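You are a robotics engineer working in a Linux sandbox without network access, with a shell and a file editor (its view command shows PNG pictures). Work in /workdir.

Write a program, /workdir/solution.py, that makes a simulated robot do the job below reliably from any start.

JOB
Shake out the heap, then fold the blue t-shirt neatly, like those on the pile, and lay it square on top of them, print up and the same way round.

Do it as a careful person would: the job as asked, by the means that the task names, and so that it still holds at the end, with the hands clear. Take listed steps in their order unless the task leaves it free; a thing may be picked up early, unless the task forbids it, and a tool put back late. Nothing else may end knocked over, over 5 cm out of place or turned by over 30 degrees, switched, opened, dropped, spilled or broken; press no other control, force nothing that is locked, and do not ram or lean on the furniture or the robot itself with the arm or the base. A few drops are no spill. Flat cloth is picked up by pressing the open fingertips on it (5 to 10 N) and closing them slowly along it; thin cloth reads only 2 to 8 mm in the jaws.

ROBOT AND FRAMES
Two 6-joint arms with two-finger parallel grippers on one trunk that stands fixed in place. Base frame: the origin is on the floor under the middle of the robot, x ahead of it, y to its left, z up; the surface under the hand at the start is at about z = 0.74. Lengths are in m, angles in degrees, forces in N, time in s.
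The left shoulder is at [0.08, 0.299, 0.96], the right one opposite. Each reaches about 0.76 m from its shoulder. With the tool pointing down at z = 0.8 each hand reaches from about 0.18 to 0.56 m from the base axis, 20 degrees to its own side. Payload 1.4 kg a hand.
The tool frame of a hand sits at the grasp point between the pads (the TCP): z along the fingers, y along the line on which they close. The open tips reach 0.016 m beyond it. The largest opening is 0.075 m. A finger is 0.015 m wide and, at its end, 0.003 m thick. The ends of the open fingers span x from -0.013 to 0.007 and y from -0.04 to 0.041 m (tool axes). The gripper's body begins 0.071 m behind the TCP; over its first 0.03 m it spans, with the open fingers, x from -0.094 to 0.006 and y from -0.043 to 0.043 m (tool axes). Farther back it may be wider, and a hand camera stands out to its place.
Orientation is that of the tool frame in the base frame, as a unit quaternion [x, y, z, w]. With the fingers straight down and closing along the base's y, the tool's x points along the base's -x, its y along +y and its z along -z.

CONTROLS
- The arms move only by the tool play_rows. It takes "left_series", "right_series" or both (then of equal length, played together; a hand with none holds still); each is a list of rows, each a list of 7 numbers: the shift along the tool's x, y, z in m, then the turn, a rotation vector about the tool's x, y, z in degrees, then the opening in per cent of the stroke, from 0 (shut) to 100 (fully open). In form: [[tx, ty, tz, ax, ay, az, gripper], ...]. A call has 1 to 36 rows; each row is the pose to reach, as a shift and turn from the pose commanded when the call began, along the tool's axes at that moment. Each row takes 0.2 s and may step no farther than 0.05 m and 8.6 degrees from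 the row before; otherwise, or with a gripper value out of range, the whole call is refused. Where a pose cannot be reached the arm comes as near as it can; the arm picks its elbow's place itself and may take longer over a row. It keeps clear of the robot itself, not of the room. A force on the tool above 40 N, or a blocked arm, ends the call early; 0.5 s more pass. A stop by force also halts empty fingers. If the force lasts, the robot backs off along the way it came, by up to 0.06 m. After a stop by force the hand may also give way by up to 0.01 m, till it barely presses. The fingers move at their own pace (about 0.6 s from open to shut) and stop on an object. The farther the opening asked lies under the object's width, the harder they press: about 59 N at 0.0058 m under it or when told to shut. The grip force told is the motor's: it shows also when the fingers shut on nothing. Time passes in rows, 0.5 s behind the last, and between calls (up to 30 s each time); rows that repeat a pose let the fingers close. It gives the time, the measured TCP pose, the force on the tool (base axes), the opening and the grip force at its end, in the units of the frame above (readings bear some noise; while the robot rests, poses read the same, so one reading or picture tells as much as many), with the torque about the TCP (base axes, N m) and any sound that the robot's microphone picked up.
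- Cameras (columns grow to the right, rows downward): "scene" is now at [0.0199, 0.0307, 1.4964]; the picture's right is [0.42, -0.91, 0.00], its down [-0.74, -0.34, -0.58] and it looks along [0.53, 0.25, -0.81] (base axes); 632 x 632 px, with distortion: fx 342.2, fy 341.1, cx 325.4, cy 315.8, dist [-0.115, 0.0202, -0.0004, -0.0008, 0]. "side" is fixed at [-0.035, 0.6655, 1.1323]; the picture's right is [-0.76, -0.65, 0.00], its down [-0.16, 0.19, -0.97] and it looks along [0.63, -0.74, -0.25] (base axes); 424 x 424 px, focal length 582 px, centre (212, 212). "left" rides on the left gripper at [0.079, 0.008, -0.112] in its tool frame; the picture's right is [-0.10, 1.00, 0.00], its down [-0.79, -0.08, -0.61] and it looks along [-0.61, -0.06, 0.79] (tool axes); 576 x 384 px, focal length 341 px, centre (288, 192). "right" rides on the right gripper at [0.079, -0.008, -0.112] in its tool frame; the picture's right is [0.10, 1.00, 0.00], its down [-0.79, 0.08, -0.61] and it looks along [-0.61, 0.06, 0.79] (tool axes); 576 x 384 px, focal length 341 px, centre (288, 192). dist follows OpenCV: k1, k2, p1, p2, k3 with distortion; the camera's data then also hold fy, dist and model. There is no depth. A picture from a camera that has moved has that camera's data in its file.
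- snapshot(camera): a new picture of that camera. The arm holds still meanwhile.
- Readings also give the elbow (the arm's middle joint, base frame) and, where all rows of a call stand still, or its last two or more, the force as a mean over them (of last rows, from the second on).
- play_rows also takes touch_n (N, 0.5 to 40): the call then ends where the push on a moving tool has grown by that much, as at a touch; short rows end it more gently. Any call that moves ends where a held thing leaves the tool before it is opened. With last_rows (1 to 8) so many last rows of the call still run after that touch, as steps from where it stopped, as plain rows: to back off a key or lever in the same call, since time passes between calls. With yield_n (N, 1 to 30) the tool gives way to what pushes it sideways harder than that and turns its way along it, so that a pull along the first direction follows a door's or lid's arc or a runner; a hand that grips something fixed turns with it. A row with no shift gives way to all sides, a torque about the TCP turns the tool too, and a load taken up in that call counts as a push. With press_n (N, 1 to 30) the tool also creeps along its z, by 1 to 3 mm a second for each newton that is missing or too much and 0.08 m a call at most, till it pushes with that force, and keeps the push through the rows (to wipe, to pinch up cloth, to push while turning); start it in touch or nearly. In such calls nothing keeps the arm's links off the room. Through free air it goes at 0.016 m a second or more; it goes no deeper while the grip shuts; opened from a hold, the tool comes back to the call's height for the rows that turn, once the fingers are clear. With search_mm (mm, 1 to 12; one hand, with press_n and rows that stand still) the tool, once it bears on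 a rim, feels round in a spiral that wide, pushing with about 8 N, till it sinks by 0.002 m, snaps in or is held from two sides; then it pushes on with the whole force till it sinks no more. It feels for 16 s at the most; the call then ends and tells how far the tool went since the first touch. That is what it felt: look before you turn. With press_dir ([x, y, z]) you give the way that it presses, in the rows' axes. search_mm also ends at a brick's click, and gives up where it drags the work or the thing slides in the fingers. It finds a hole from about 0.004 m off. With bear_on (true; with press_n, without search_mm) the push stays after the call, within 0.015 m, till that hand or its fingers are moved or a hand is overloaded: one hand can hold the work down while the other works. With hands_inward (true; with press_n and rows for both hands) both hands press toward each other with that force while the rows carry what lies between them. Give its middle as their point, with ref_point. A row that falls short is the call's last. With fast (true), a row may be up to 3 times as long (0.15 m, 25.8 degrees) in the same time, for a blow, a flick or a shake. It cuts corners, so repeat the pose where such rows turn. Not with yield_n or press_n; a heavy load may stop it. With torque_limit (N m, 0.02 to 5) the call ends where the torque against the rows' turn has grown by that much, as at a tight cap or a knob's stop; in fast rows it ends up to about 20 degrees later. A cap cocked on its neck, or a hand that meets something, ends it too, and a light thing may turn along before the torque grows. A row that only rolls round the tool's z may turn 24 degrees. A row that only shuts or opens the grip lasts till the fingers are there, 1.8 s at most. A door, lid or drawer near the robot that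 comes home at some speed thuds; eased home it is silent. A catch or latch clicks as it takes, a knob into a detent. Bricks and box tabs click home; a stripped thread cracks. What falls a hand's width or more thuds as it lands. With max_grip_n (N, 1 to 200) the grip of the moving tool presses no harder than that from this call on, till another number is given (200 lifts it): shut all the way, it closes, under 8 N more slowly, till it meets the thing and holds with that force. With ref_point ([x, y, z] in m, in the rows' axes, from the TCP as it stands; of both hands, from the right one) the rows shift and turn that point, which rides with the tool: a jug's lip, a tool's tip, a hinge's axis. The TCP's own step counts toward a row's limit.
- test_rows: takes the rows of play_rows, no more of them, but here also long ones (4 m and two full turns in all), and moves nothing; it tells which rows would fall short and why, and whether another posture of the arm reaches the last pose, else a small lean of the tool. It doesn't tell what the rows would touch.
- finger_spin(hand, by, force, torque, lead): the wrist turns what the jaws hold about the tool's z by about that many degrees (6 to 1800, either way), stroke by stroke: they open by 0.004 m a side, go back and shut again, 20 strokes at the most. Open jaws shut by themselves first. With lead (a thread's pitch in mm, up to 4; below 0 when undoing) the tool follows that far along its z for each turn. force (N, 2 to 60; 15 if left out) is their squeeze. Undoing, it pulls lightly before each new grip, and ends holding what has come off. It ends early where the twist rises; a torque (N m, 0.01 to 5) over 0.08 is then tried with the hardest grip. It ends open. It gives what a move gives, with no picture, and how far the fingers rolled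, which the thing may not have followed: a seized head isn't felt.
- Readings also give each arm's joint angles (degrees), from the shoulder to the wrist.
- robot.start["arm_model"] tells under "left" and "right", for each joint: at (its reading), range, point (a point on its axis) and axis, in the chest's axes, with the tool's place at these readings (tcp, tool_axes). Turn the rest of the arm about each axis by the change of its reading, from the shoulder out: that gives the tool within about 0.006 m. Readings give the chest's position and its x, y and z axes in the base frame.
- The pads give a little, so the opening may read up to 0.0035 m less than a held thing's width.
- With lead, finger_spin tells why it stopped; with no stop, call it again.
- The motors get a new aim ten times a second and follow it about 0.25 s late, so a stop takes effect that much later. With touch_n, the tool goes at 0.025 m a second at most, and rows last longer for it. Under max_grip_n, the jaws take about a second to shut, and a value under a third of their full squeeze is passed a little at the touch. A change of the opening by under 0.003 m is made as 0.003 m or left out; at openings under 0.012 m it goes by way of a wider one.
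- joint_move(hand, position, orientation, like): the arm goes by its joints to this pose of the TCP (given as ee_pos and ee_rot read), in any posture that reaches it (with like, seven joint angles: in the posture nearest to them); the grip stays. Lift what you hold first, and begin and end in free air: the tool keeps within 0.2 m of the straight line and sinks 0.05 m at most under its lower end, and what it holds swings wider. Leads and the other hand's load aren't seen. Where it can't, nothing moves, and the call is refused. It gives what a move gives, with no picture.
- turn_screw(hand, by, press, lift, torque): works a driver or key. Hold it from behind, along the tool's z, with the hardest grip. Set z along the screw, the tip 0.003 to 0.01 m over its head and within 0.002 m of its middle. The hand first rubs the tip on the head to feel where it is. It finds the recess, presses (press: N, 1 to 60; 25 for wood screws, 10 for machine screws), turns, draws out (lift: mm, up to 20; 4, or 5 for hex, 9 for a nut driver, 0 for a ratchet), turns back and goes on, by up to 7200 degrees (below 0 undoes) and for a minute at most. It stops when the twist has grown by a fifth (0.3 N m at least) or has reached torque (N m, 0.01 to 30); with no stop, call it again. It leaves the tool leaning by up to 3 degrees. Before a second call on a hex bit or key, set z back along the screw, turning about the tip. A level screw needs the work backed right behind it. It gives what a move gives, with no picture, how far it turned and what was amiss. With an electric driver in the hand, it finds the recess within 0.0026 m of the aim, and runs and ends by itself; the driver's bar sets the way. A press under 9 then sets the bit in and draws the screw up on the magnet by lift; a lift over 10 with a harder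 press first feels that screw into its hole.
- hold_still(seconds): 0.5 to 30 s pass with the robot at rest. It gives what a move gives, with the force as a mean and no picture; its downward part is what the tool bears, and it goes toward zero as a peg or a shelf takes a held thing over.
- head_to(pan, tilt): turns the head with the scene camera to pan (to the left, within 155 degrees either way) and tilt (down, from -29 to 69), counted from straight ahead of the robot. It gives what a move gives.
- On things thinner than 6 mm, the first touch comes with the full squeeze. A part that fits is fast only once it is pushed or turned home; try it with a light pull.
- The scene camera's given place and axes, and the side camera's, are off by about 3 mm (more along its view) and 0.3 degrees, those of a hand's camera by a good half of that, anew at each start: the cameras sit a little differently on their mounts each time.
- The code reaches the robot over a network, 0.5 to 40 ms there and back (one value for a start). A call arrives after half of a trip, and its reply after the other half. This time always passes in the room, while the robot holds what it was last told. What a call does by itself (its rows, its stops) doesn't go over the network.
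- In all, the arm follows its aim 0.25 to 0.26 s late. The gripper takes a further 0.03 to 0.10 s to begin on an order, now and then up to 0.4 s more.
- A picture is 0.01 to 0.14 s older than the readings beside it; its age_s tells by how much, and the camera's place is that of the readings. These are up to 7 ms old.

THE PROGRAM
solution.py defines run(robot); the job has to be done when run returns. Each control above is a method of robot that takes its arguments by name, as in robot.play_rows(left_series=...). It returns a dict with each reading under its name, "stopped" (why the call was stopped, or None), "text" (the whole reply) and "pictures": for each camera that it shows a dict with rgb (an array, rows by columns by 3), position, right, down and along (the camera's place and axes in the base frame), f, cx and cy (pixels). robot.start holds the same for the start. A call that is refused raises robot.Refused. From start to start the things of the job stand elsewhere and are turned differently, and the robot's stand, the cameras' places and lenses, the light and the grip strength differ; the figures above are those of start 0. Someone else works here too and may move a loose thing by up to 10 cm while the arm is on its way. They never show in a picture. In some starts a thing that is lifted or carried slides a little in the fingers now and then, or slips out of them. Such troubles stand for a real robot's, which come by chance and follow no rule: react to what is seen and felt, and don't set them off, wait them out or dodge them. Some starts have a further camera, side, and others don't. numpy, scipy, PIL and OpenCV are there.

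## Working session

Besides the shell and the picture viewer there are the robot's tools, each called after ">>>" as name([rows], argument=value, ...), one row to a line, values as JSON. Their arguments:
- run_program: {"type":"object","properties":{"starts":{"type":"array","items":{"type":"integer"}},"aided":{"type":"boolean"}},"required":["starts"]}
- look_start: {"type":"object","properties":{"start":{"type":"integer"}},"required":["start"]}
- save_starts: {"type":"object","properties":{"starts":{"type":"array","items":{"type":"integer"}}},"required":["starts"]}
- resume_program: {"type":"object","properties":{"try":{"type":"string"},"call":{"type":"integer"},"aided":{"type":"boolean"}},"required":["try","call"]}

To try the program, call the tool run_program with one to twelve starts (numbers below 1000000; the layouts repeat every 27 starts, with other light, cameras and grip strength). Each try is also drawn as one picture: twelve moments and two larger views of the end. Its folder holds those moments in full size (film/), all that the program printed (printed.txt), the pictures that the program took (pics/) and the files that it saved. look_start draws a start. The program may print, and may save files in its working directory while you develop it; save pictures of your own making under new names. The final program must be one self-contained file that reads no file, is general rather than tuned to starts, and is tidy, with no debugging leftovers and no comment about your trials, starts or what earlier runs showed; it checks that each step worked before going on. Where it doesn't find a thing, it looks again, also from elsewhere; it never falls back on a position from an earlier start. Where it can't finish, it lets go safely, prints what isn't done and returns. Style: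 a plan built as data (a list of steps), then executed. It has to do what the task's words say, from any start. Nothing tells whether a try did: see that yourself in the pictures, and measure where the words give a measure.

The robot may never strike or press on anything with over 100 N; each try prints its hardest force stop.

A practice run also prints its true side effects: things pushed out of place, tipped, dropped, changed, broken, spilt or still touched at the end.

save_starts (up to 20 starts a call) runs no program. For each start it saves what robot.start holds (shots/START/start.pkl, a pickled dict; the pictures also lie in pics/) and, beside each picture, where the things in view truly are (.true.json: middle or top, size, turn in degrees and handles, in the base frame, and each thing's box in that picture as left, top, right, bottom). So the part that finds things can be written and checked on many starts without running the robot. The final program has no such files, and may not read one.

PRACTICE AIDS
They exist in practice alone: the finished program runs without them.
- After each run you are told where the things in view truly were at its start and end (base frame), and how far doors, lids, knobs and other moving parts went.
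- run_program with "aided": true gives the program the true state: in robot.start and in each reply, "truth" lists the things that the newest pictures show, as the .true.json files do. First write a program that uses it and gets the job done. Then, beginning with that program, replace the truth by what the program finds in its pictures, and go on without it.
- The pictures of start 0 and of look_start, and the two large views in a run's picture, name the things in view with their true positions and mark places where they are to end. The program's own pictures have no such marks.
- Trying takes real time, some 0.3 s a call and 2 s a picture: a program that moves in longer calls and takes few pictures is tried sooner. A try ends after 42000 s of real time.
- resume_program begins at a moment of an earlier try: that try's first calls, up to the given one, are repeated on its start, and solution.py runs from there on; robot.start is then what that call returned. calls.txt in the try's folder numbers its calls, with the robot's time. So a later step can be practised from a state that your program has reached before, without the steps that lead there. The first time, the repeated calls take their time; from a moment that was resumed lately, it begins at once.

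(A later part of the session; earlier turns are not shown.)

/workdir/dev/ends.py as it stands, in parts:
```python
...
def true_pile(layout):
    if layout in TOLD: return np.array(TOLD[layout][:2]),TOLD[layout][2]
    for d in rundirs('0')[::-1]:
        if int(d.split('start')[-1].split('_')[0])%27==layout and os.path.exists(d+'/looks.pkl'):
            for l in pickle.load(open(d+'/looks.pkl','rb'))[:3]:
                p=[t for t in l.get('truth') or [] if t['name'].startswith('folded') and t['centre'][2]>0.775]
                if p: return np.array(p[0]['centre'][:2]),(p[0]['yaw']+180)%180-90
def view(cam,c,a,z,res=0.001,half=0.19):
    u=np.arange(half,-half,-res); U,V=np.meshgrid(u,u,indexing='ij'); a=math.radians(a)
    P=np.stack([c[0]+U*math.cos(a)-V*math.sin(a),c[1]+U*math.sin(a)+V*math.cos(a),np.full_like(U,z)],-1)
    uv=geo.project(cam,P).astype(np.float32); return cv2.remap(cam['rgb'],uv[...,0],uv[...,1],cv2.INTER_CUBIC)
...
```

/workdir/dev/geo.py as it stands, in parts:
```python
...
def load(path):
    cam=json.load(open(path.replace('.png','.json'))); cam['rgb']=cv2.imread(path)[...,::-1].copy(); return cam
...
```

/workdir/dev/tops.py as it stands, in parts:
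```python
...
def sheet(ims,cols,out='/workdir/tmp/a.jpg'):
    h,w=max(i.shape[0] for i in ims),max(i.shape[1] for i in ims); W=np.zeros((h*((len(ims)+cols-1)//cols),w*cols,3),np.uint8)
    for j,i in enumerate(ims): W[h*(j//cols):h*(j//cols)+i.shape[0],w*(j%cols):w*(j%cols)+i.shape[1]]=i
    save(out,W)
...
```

View /workdir/tmp/a.jpg

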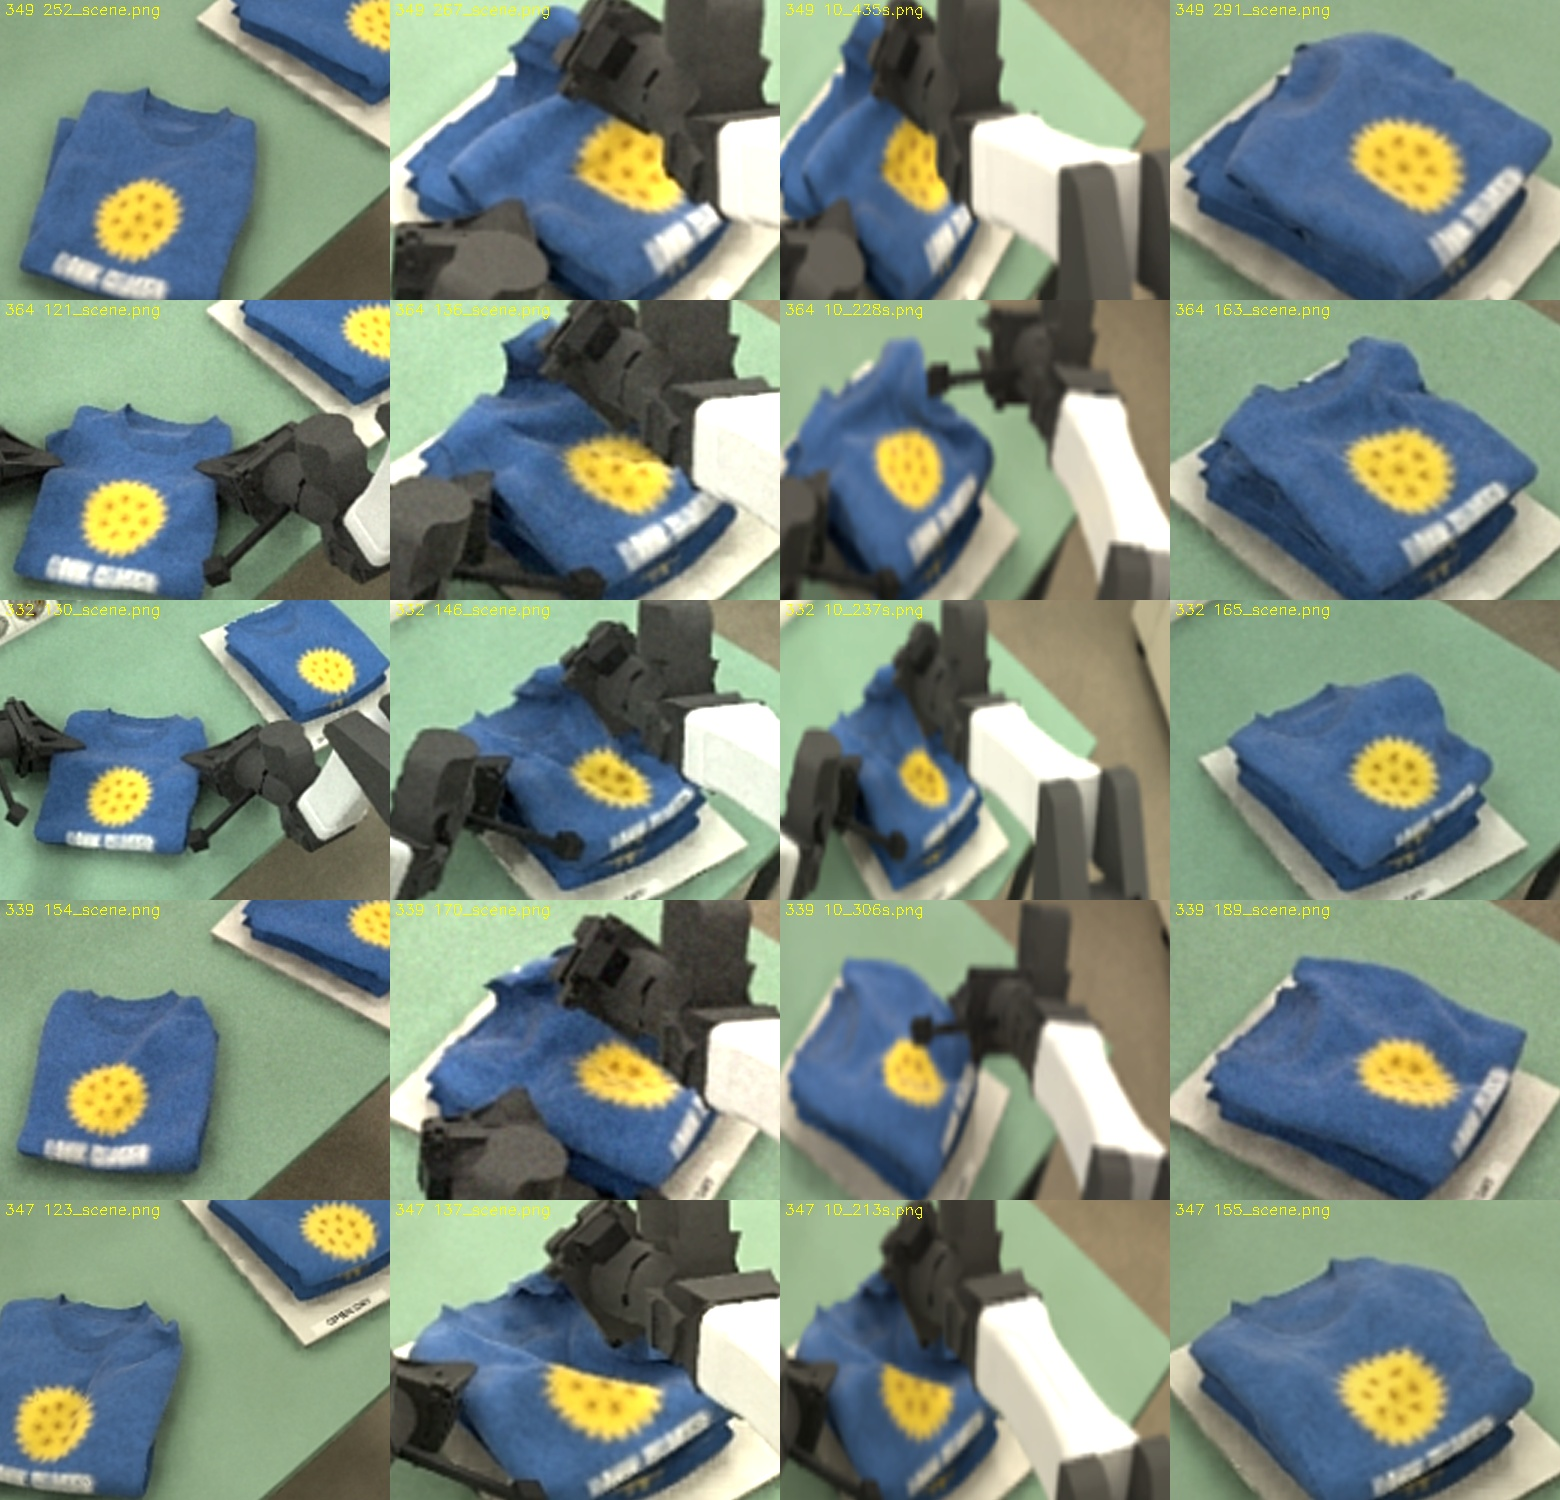

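View /workdir/runs/076_start364/film.png

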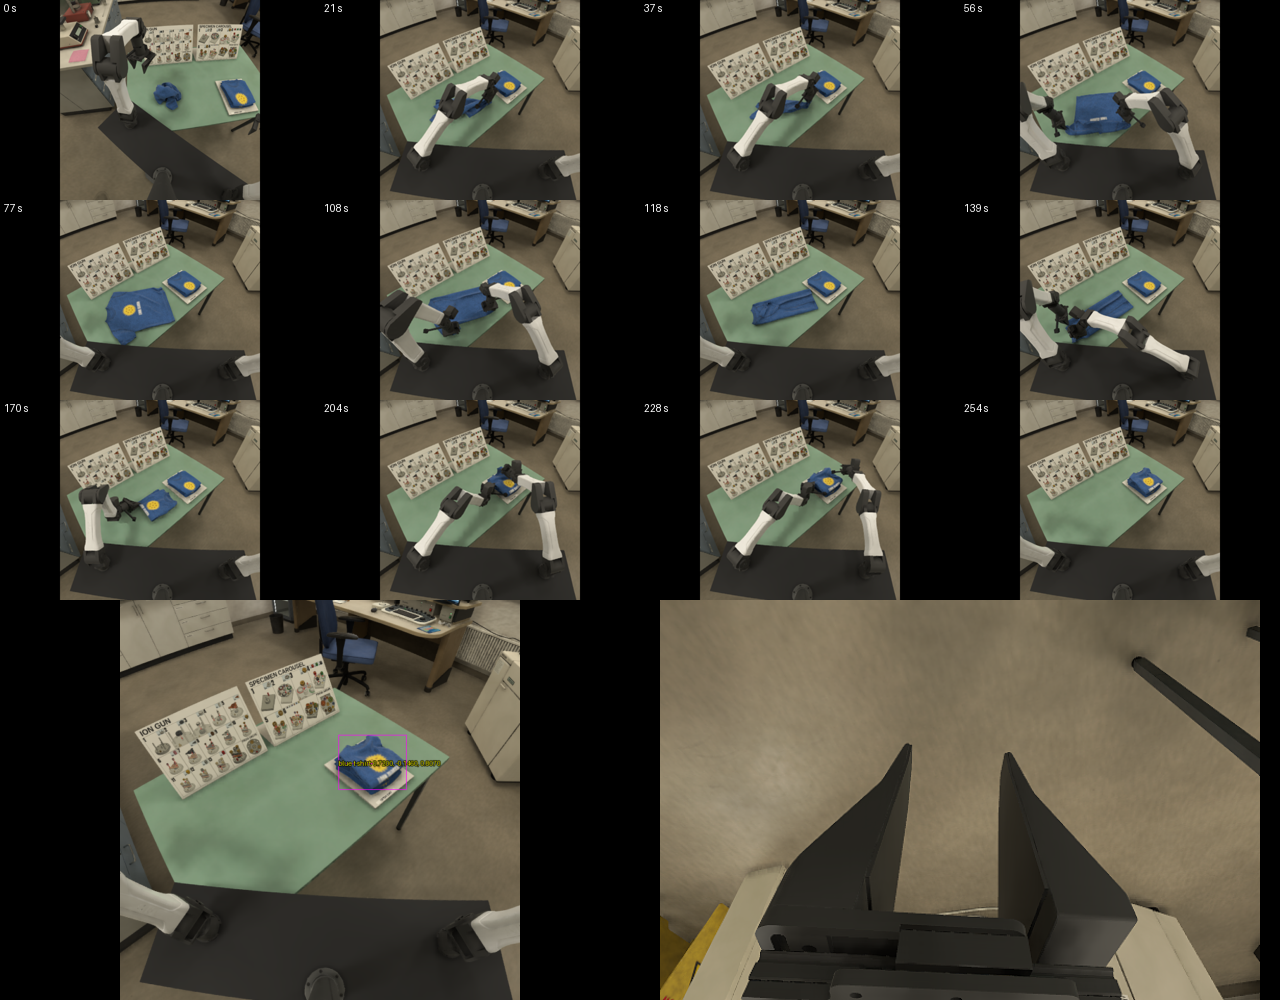

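```bash
cd /workdir && sed -n 40,135p dev/p3_job.py; sed -n 262,330p dev/p3_job.py; sed -n 735,842p dev/p3_job.py
```

```text
            for k, hand in enumerate(HANDS)}


def lying(hand, point, z, angle, bank=SCOOP_BANK):
    """A pose with the fingers pointing along a heading, one above the other."""
    return np.array([*point, z, angle + 90 * SIDE[hand], 0, -bank * SIDE[hand]])


def stretched_right(point, reach, z, bank=SCOOP_BANK):
    """A lying pose of the right hand that points away from its shoulder, as near to a point as a reach allows."""
    return lying("right", within_reach("right", point, reach), z, heading(point - SHOULDER["right"][:2]), bank)


def within_reach(hand, point, reach):
    away = point - SHOULDER[hand][:2]
    return point - max(0, np.linalg.norm(away) - reach) * unit(heading(away))


def roomiest(table, side, angles, on_table, in_reach, nearest=0.24):
    """The placing that best keeps some points on the free table top and others within a hand's reach."""
    x, y, angle = (a.ravel() for a in np.meshgrid(np.arange(0.22, 0.6, 0.008), np.arange(-0.24, 0.56, 0.008), angles))
    cos, sin = np.cos(np.radians(angle)), np.sin(np.radians(angle))

    def placed(point):
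        down, out = point[0], side * point[1]
        return np.stack([x + down * cos - out * sin, y + down * sin + out * cos], axis=-1)

    margins = [table.free.depth(placed(point)) for point in on_table]
    for hand, point, reach in in_reach:
        margins += [reach - np.linalg.norm(placed(point) - SHOULDER[hand][:2], axis=1), placed(point)[:, 0] - nearest]
    best = int(np.argmin(np.exp(-np.array(margins).clip(-0.3) / 0.012).sum(axis=0)))
    log("  station", x[best], y[best], angle[best], np.array(margins)[:, best])  # DEV
    return Placing((x[best], y[best]), angle[best], side)


class Job:
    """The steps of the plan, their checks, and what is known between them."""

    def __init__(self, robot):
        self.robot, self.arms = robot, Arms(robot)
        self.table = self.view = self.shirt = None  # as last seen
        self.spreading = self.flat = self.face_down = self.strip = None  # where the shirt is to lie at each stage
        self.hem_toward, self.let_go_at = None, []  # how it was last laid down
        self.bare_pile = self.sun_due = None  # set once it is on its way to the pile
        self.shaken = False
        self.lines = self.layings = self.draws = self.halvings = self.scoops = 0
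        self.errors_seen = {hand: [np.zeros(6)] for hand in HANDS}

    # ------------------------------------------------------------ looking

    def picture(self, tag="", camera="scene"):
        reply = self.robot.snapshot(camera=camera)
        log_look(reply, tag)  # DEV
        return reply["pictures"][camera]

    def park(self):
        arms = self.arms
        hands = [hand for hand in HANDS if distance(arms.pose[hand][:3], PARK[hand][:3]) > 0.02]
        if hands:
            arms.play({hand: [(arms.shifted(hand, up=max(0, 0.88 - arms.pose[hand][2])), None), (PARK[hand], 50)]
                       for hand in hands}, speed=0.55)
        for hand in sorted(arms.unsure):
            arms.anchor(hand)

    def lay_out(self, table):
        """Chooses where to spread the shirt and where to fold it."""
        self.table, self.arms.pile = table, table.pile
        self.spreading = roomiest(
            table, -1, np.arange(70, 135, 3.0),
            [(0, -0.02), (0.54, -0.02), (-0.02, 0.2), (0.57, 0.2), (0.06, 0.39), (0.47, 0.39), (0.6, 0.14)],
            [("right", (0, 0), PINCH_REACH), ("left", (0.54, 0), PINCH_REACH), ("left", (0.14, 0.33), PINCH_REACH),
             ("left", (0.42, 0.33), PINCH_REACH), ("right", (0.1, 0.27), PINCH_REACH), ("right", (0, 0.4), 0.78)])
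        self.flat = roomiest(
            table, 1, np.arange(-110, -55, 2.0),
            [(0.04, -0.152), (0.14, -0.18), (LENGTH + 0.015, -HALF_WIDTH), (LENGTH + 0.015, 0),
             HEM, CUFF_TOP, CUFF_LOW],
            [("left", (0.44, 0.14), 0.685), ("right", (0.04, -0.12), 0.72),
             ("right", (0.46, -0.12), 0.5), ("right", (0.48, 0.19), 0.73)])
        self.strip = roomiest(
            table, 1, np.arange(-100, -40, 2.0),
            [(0, -0.11), *((LENGTH - 0.01, out) for out in (0.17, 0.08, 0, -0.1)), (0.13, -0.16)],
            [("right", (0.035, -0.08), 0.66), ("right", (0.45, 0.16), 0.69),
             ("left", (0.36, 0.075), 0.61), ("left", (0.14, -0.195), 0.6)])
        cuffs = [self.strip.at((0.13, out - 0.272)) for out in DRAWS]
        cramped = sum(cuff[0] < 0.23 or table.top_depth(cuff) < 0.015 for cuff in cuffs[:-1])
        hem_room = table.free.depth(self.strip.at((LENGTH + 0.015, DRAWS[cramped] + CREASE)))
        self.face_down = self.strip.moved(np.clip(hem_room, -0.035, 0), DRAWS[cramped])
        log("  pile", table.pile)  # DEV

    def look(self):
        """Takes the hands out of the way and looks for the shirt, and whether the pile is where it was."""
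        self.let_go()
        if not self.table:
            return
        self.view, self.shirt = self.picture(), None
        pile = self.table.find_pile(self.view) if self.sun_due is None else None
            raise

    def touch_down(self, hands):
        """Lowers each hand step by step till it sinks no more."""
        arms = self.arms
        for _ in range(5):
            heights = {hand: arms.position(hand)[2] for hand in hands}
            arms.play({hand: [(arms.shifted(hand, up=-0.007), None)] for hand in hands})
            hands = [hand for hand in hands if arms.position(hand)[2] < heights[hand] - 0.003]
            if not hands:
                return

    def lift_off(self, hand, rise):
        """Raises a hand step by step till it is read that much higher."""
        arms = self.arms
        goal = arms.position(hand)[2] + rise
        for _ in range(6):
            z = max(goal, arms.pose[hand][2] + goal - arms.position(hand)[2] + 0.002)
            arms.play({hand: [(at_height(arms.pose[hand], z), None)]})
            if arms.position(hand)[2] > goal - 0.003:
                return

    def slip_out(self, hand, angle, rise):
        """Raises the fingers that scooped an edge, opens them and draws them out along a heading."""
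        self.lift_off(hand, rise)
        way = (0, 0), (0, 0), (0.005, 0.002), (0.025, 0.005), (0.055, 0.012), (0.07, 0.055)
        self.arms.play({hand: [(self.arms.shifted(hand, out * unit(angle), up), 30) for out, up in way]})

    def uncurl(self, angle):
        """Rolls the right hand flat as it takes its edge along a heading, and lets the edge slide from the fingers."""
        def rolled(way, up, share, opening):
            flat = stretched_right(pose[:2] + way * unit(angle), 0.731 + 0.027 * share, pose[2] + up)
            return np.append(flat[:3], blend(pose, flat, share)[3:]), opening

        pose = self.arms.pose["right"]
        self.arms.play({"right": [rolled(*waypoint) for waypoint in UNCURLING]}, speed=0.15)

    def check_hold(self, hands):
        for hand in hands:
            if not self.arms.holds(hand):
                raise Trouble(f"the {hand} hand has lost the cloth")

    def release(self, hands, press=0.0):
        """Opens the fingers, smoothing the pinched cloth out if they press on it, and draws them off it."""
        arms = self.arms
        self.let_go_at = [arms.position(hand)[:2] for hand in hands]
        arms.play({hand: [(arms.shifted(hand, up=-press), None), (None, 50), (arms.shifted(hand, back=0.025), None),
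                          (arms.shifted(hand, up=0.025, back=0.045), None)] for hand in hands})

    def brush_off(self, angle, way):
        """Opens the fingers at the end of a fold and goes on along a heading, so that the edge falls that way."""
        arms = self.arms
        arms.play({hand: [(None, 40)] + [(arms.shifted(hand, ahead * unit(angle), up), None) for ahead, up in way]
                   for hand in HANDS})

    def comb(self, frame, length, error):
        """Passes the open left hand just above the cloth, up to a frame's origin, so that a raised edge falls flat."""
        def over(along, height):
            return np.array([*frame.at((along, 0)), TABLE + height, frame.angle, 30, 0]) - [*error, 0, 0, 0]

        arms = self.arms
        arms.play({"right": [(arms.shifted("right", up=0.07), None), (PARK["right"], 50)]}, speed=0.55)
        way_in = over(-length / 2, 0.09), over(-length, 0.08), over(-length, 0.034)
        arms.play({"left": [(pose, 90) for pose in way_in]})
        height = 0.027 + arms.pose["left"][2] - arms.position("left")[2]
        sweep = over(0.01 - length, height), over(0, height), over(0.004, height + 0.06)
        arms.play({"left": [(pose, None) for pose in sweep]}, speed=0.15)

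    def pat(self, pile, level):
        last_errors = self.sight(self.grips(shirt.inside_edges(strip, length - 0.115, 0.03), leans))
        errors = self.pinch_exactly(shoulders, {"left": (angle + 65, 3), "right": (angle + 122, 20)})
        first = {hand: arms.pose[hand] + [*draw, 0, 0, 0, 0] for hand in HANDS}
        self.carry([{hand: at_height(poses[hand], TABLE + 0.022 - errors[hand][2]) for hand in HANDS}
                    for poses in (arms.pose, first)], speed=0.15)
        drawn = self.follow(shirt.template(strip, (0.185, -1)), strip.moved(-0.05, 0))
        hem = drawn.moved(length - 0.002, strip.own(sum(shirt.inside_edges(strip, length - 0.05, 0).values()) / 2)[1])
        held = {hand: (arms.position(hand) + errors[hand])[:2] for hand in HANDS}
        log("  hem", hem.origin, hem.angle, [hem.own(held[hand]) for hand in HANDS], [strip.own(shoulders[hand]) for hand in HANDS])  # DEV
        middle = (hem.own(sum(held.values()) / 2) + strip.own(sum(shoulders.values()) / 2))[1] / 2 - 0.01
        span = max(distance(*held.values()), distance(*shoulders.values())) + 0.008
        last = {}
        for hand, bank in zip(HANDS, (0, 30)):
            landing = hem.at((0.004 * SIDE[hand] - strip.own(shoulders[hand])[0], middle + SIDE[hand] * span / 2))
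            last[hand] = np.array([*landing - last_errors[hand][:2], 0, *leans[hand], bank])
        self.carry([{hand: on_arc(hand, share, height) for hand in HANDS} for share, height in HALVING], speed=0.2)
        self.catch_up()
        self.check_hold(HANDS)
        self.picture("draped")  # DEV
        self.brush_off(hem.angle, [(0.015, 0.008), (0.055, 0.014), (0.06, 0.06)])
        self.picture("draped")  # DEV
        self.comb(hem.moved(0.015, 0), 0.11, last_errors["left"])

    def turn_packet(self, found):
        """Draws the folded shirt round by a corner till the collar points away and there is room beside it."""
        arms, (packet, size) = self.arms, found
        corner, inward = packet.at((-size[0] / 2, size[1] / 2 - 0.04)), packet.angle + 15
        self.scoop({"left": corner}, {"left": inward}, 0, 0.028, ONE_LAYER)
        start, pivot, turn = arms.pose["left"][:2], packet.at((-0.02, -0.115)), PACKET_HEADING - packet.angle
        poses = [lying("left", to_base(pivot, share * turn, start - pivot), TABLE + 0.02,
                       inward + share * turn, SCOOP_BANK - 46 * share) for share in np.linspace(0, 1, 5)]
        way = self.way_to_room(Placing(to_base(pivot, turn, packet.origin - pivot), PACKET_HEADING))
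        log("  turned", to_base(pivot, turn, packet.origin - pivot), "way", way)  # DEV
        poses.append(poses[-1] + [*way * unit(PACKET_HEADING + DRAG_HEADING), 0, 0, 0, 0])
        self.carry([{"left": pose} for pose in poses], speed=0.15)
        self.picture("draped")  # DEV
        self.slip_out("left", PACKET_HEADING + 180, 0.004)

    def lay_on_pile(self, found):
        """Lifts the folded shirt by its sides, next to the collar, and draws it onto the pile."""
        def inward(frame, skew=SCOOP_SKEW):
            return {hand: frame.angle + (skew - 90) * SIDE[hand] for hand in HANDS}

        def stage(frame, height, laid, bank=SCOOP_BANK, lifted=1.0):
            """Poses that have the fold so high over a frame's origin, with a share of the shirt laid down."""
            poses = {}
            for hand, (length, out) in held.items():
                point = frame.at((laid * length - (1 - laid) * 0.037, out))
                z = felt[hand] + height + 0.018 + (length - 0.003) * (1 - laid**1.4)
                poses[hand] = lying(hand, point, z, inward(frame)[hand], bank)
                if hand not in flat:  # stretched out, this hand points away from its shoulder and curls its edge inward
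                    curl = max(0.0, frame.angle - heading(point - SHOULDER[hand][:2])) * laid
                    point = within_reach(hand, to_base(point, frame.angle, (-0.014 * laid, 0.04 * laid)), 0.757)
                    turn = [0, 0, 0, 12 + curl / 2, 0, -1 - curl]
                    stretched = facing(hand, point, z + 0.03 * laid, 80 - 20 * laid) + turn
                    poses[hand] = blend(poses[hand], stretched, lifted)
            return poses

        arms, (packet, size), rise, pile = self.arms, found, PILE_TOP - TABLE, Placing(*self.table.pile)
        flat = HANDS if distance(pile.at((0.064, -0.09)), SHOULDER["right"][:2]) < 0.68 else HANDS[:1]
        start, goal = packet.moved(-size[0] / 2, 0), pile.moved((0.004 if "right" in flat else -0.001) - size[0] / 2, 0)
        again, self.scoops = min(self.scoops, 3), self.scoops + 1
        sun = start.own(self.shirt.sun)  # the farther it lies from the fold, the shorter is the lower half
        edges = self.shirt.inside_edges(start, min(0.175, 0.212 - 0.7 * sun[0]) - 0.01 * (again % 2), 0)
        felt, bites = self.scoop(edges, inward(start, 0), SCOOP_SKEW, 0.042, ALL_LAYERS - 0.0005 * again)
        apart = {hand: (0.8 * bites[hand] - 0.012) * unit(start.angle + 90 * SIDE[hand]) for hand in HANDS}
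        taut = {hand: at_height(arms.shifted(hand, apart[hand]), felt[hand] + 0.016) for hand in HANDS}
        self.carry([taut, taut], speed=0.2)
        start = start.moved(*start.own(sun_near(self.picture("scooped"), self.shirt.sun, TABLE + THICKNESS)) - sun)
        held = {hand: start.own(arms.position(hand)[:2]) for hand in HANDS}
        aim = goal.moved(-0.003, 0.01, -2.5) if "right" in flat else goal.moved(0.001, 0.003, 3)
        log("  held", held, "sun", sun, felt)  # DEV
        hanging = start.moved(0.09, 0)
        self.carry([stage(start, 0, laid, lifted=1 - laid) for laid in (1, 0.7, 0.4)]
                   + [stage(hanging, rise + 0.03, 0)], speed=0.2)
        self.bare_pile, self.sun_due = self.table.stack(self.view), goal.at(sun)
        self.carry([stage(hanging.toward(aim, share), rise + 0.03, 0) for share in (0.33, 0.67, 0.9, 1, 1)], speed=0.2)
        for tolerance in (0.011, 0.015, math.inf):
            self.check_hold(HANDS)
            self.picture("hanging")  # DEV
            self.carry([stage(aim, rise + 0.012 * laid, laid, SCOOP_BANK + 8 * laid)
                        for laid in np.linspace(0, 1, 7)], speed=0.18)
            self.catch_up()
            self.carry([{hand: arms.shifted(hand, up=-0.025) for hand in flat}], speed=0.1)
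            self.touch_down(flat)
            off = goal.own(sun_near(self.picture("placed held"), self.sun_due, PILE_TOP + THICKNESS)) - sun
            log("  off", (off * 1000).round())  # DEV
            self.side_look("placed held")  # DEV
            if np.abs(off).max() < tolerance:
                break
            self.carry([{hand: arms.shifted(hand, up=0.04) for hand in HANDS}]
                       + [stage(aim, rise + 0.025, laid) for laid in (0.7, 0.4, 0.1)], speed=0.2)
            aim = aim.moved(*-0.8 * off.clip(-0.03, 0.03))
            self.carry([stage(aim, rise + 0.03, 0)] * 3, speed=0.2)
        if "right" not in flat:
            self.picture("placed held", "right")  # DEV
            self.uncurl(goal.angle - 103)
            self.picture("placed held")  # DEV
        for hand in reversed(flat):
            self.slip_out(hand, goal.angle + 90 * SIDE[hand], 0.012)
            self.picture("placed held")  # DEV
        self.side_look("placed held")  # DEV
        if "right" not in flat:
            self.park()
            self.picture("placed held")  # DEV
            self.pat(pile, felt["right"] + rise)

    def side_look(self, tag):  # DEV
```

```bash
cd /workdir && cat > dev/lay.py <<'E'
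import sys,glob,numpy as np,cv2
sys.path.insert(0,'/workdir/dev')
import geo
from ends import true_pile,view
from tops import sheet
ims=[]
for d in sys.argv[1:]:
    d='runs/'+d; c,a=true_pile(int(d.split('start')[-1])%27)
    P=sorted(glob.glob(d+'/pics/*_scene.png'))
    for p in P[-4:]:
        cam=geo.load(p); im=view(cam,c,a,0.81)
        im=np.clip(im*(130/im.mean()),0,255).astype(np.uint8)
        cv2.rectangle(im,(190-107,190-122),(190+107,190+122),(0,255,0),1)
        cv2.putText(im,d[-3:]+' '+p.split('/')[-1],(4,14),0,0.5,(255,255,0),1); ims.append(im)
sheet(ims,4)
E
python3 dev/lay.py 076_start349 076_start364 073_start332 073_start339 073_start347; grep -n "def sun_near" -A16 dev/p2_see.py; grep -n "def facing" -A8 dev/p1_arm.py; grep -n "def blend" -A12 dev/p1_arm.py; grep -n "^def orient\|^def rotation\|^def tool" -A10 dev/p1_arm.py; grep -n "def scoop" -A42 dev/p3_job.py; sed -n 92,111p runs/076_start364/calls.txt; cat dev/d_resume.py dev/build.sh
```

```text
186:def sun_near(camera, near, z):
187-    """The middle of the print's sun on cloth at height z; near if none shows.
188-
189-    It is judged mostly by its rim, as a hand may hide a part of it.
190-    """
191-    def misfits(point):
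192-        return np.append(np.linalg.norm(rim - point, axis=1) - SUN_RADIUS, point - middle)
193-
194-    colours = from_above(camera, z)
195-    suns = patches(colours["yellow"] & (np.linalg.norm(GRID - near, axis=-1) < 0.1), 0.0008)
196-    if not suns:
197-        return near
198-    middle = GRID[suns[0]].mean(axis=0)
199-    rim = GRID[suns[0] & ~morph(suns[0], cv2.MORPH_ERODE, CELL) & morph(colours["blue"], cv2.MORPH_DILATE, 0.01)]
200-    return 0.8 * least_squares(misfits, middle).x + 0.2 * middle
201-
202-
114:def facing(hand, point, z, tilt=8.0, yaw=None):
115-    """A pose over a point with the hand facing away from its shoulder, or turned from there toward yaw."""
116-    away = heading(np.asarray(point[:2]) - SHOULDER[hand][:2])
117-    return np.array([point[0], point[1], z, away + (0 if yaw is None else np.clip(yaw - away, -95, 95)), tilt, 0])
118-
119-
120-# ---------------------------------------------------------------- moving
121-
122-class Arms:
63:def blend(a, b, share):
64-    """The pose that lies this share of the shortest way from one pose to another."""
65-    first, last = (Rotation.from_matrix(tool_axes(pose)) for pose in (a, b))
66-    return pose_of((a + share * (b - a))[:3], Rotation.from_rotvec(share * (last * first.inv()).as_rotvec()) * first)
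67-
68-
69-def turn_between(a, b):
70-    """The most that the tool turns while its angles change evenly from one pose to another."""
71-    yaw, tilt, bank = (b - a)[3:6]
72-    coupling = max(0, *(-2 * yaw * tilt * math.sin(math.radians(pose[5])) for pose in (a, b)))
73-    return math.sqrt(yaw**2 + tilt**2 + bank**2 + coupling)
74-
75-
48:def tool_axes(poses):
49-    return Rotation.from_euler("ZXY", poses[..., [3, 5, 4]] * [1, 1, -1] + [0, 0, 180], degrees=True).as_matrix()
50-
51-
52:def tool_frame(pose):
53-    """Place and axes of the tool frame at a pose."""
54-    axes = tool_axes(pose)
55-    return pose[:3] - FINGERTIP * axes[:, 2], axes
56-
57-
58-def pose_of(tip, turn):
59-    yaw, bank, pitch = turn.as_euler("ZXY", degrees=True)
60-    return np.array([*tip, yaw, wrap(180 - pitch), bank])
61-
62-
227:    def scoop(self, edges, inward, skew, bite, thickness):
228-        """Slides each hand's lower finger under a point of an edge, pointing askew to its way, and grips all layers.
229-
230-        A hand that catches too little goes farther in.
231-        Returns for each hand the height at which it feels the table, and how far in it went.
232-        """
233-        def under(hand, way, height):
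234-            point = edges[hand] + way * unit(inward[hand]) - errors[hand][:2]
235-            return lying(hand, point, level[hand] + height, inward[hand] + skew * SIDE[hand])
236-
237-        def play(rows, speed=0.225):
238-            arms.play({hand: [(under(hand, way, height), opening) for way, height, opening in rows]
239-                       for hand in hands}, speed)
240-
241-        arms, errors = self.arms, {hand: self.expected_error(hand, edges[hand])[:3] for hand in edges}
242-        hands, level, bites = list(edges), {hand: TABLE - errors[hand][2] for hand in edges}, {}
243-        play([(-0.016, 0.12, 60)], speed=0.5)
244-        play([(-0.016, height, 60) for height in (0.065, 0.048, 0.036, 0.028, 0.022, 0.018)])
245-        self.touch_down(hands)
246-        level = {hand: arms.position(hand)[2] - 0.023 for hand in edges}
247-        way_in = [(share * bite, 0.008, 60) for share in (-0.1, 0.15, 0.4, 0.65, 0.9, 0.9)]
248-        try:
249-            for depth in (bite, bite + 0.012, bite + 0.024):
250-                play(way_in + [(depth, height, opening) for height, opening in SCOOP_CLOSING])
251-                bites.update(dict.fromkeys(hands, depth))
252-                hands = [hand for hand in hands if arms.width(hand) < thickness]
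253-                if not hands:
254-                    return level, bites
255-                self.picture("scooped")  # DEV
256-                way_in = [(depth, height, opening) for height, opening in SCOOP_CLOSING[-3::-1]]
257-                way_in += [(depth + more, 0.008, 60) for more in (0.004, 0.01, 0.01)]
258-            raise Trouble("the fingers do not catch all layers")
259-        except Trouble:
260-            for hand in edges:
261-                self.slip_out(hand, inward[hand] + 180, 0.004)
262-            raise
263-
264-    def touch_down(self, hands):
265-        """Lowers each hand step by step till it sinks no more."""
266-        arms = self.arms
267-        for _ in range(5):
268-            heights = {hand: arms.position(hand)[2] for hand in hands}
269-            arms.play({hand: [(arms.shifted(hand, up=-0.007), None)] for hand in hands})
92 172.7 s play_rows
93 173.4 s play_rows
94 175.6 s play_rows
95 177.1 s play_rows
96 177.1 s snapshot
97 179.5 s play_rows
98 181.4 s play_rows
99 182.1 s play_rows
100 182.8 s play_rows
101 191.5 s play_rows
102 192.4 s play_rows
103 192.4 s snapshot
104 197.4 s play_rows
105 200.8 s play_rows
106 203.9 s play_rows
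107 204.8 s play_rows
108 205.7 s play_rows
109 206.5 s play_rows
110 206.5 s snapshot
111 208.9 s play_rows


def resume(job):
    LOG["limit"] = job.arms.reading["time"]; LOG["resumed"] = 1
    job.hem_toward, job.shaken, job.layings = job.flat.angle, True, 1
    job.halvings = 1
    SEEN = SEEN_AT[min(SEEN_AT, key=lambda t: abs(t - job.robot.start["time"]))]
    for hand in HANDS: job.errors_seen[hand] += [np.array(e) for e in SEEN[hand]]
    job.arms.opening = dict.fromkeys(HANDS, 50.0)
    return len(PLAN) - 2
cd /workdir/dev; cat p0_head.py d_log.py p1_arm.py p2_see.py p3_job.py seen_now.py d_resume.py d_tail.py > ../solution.py
```

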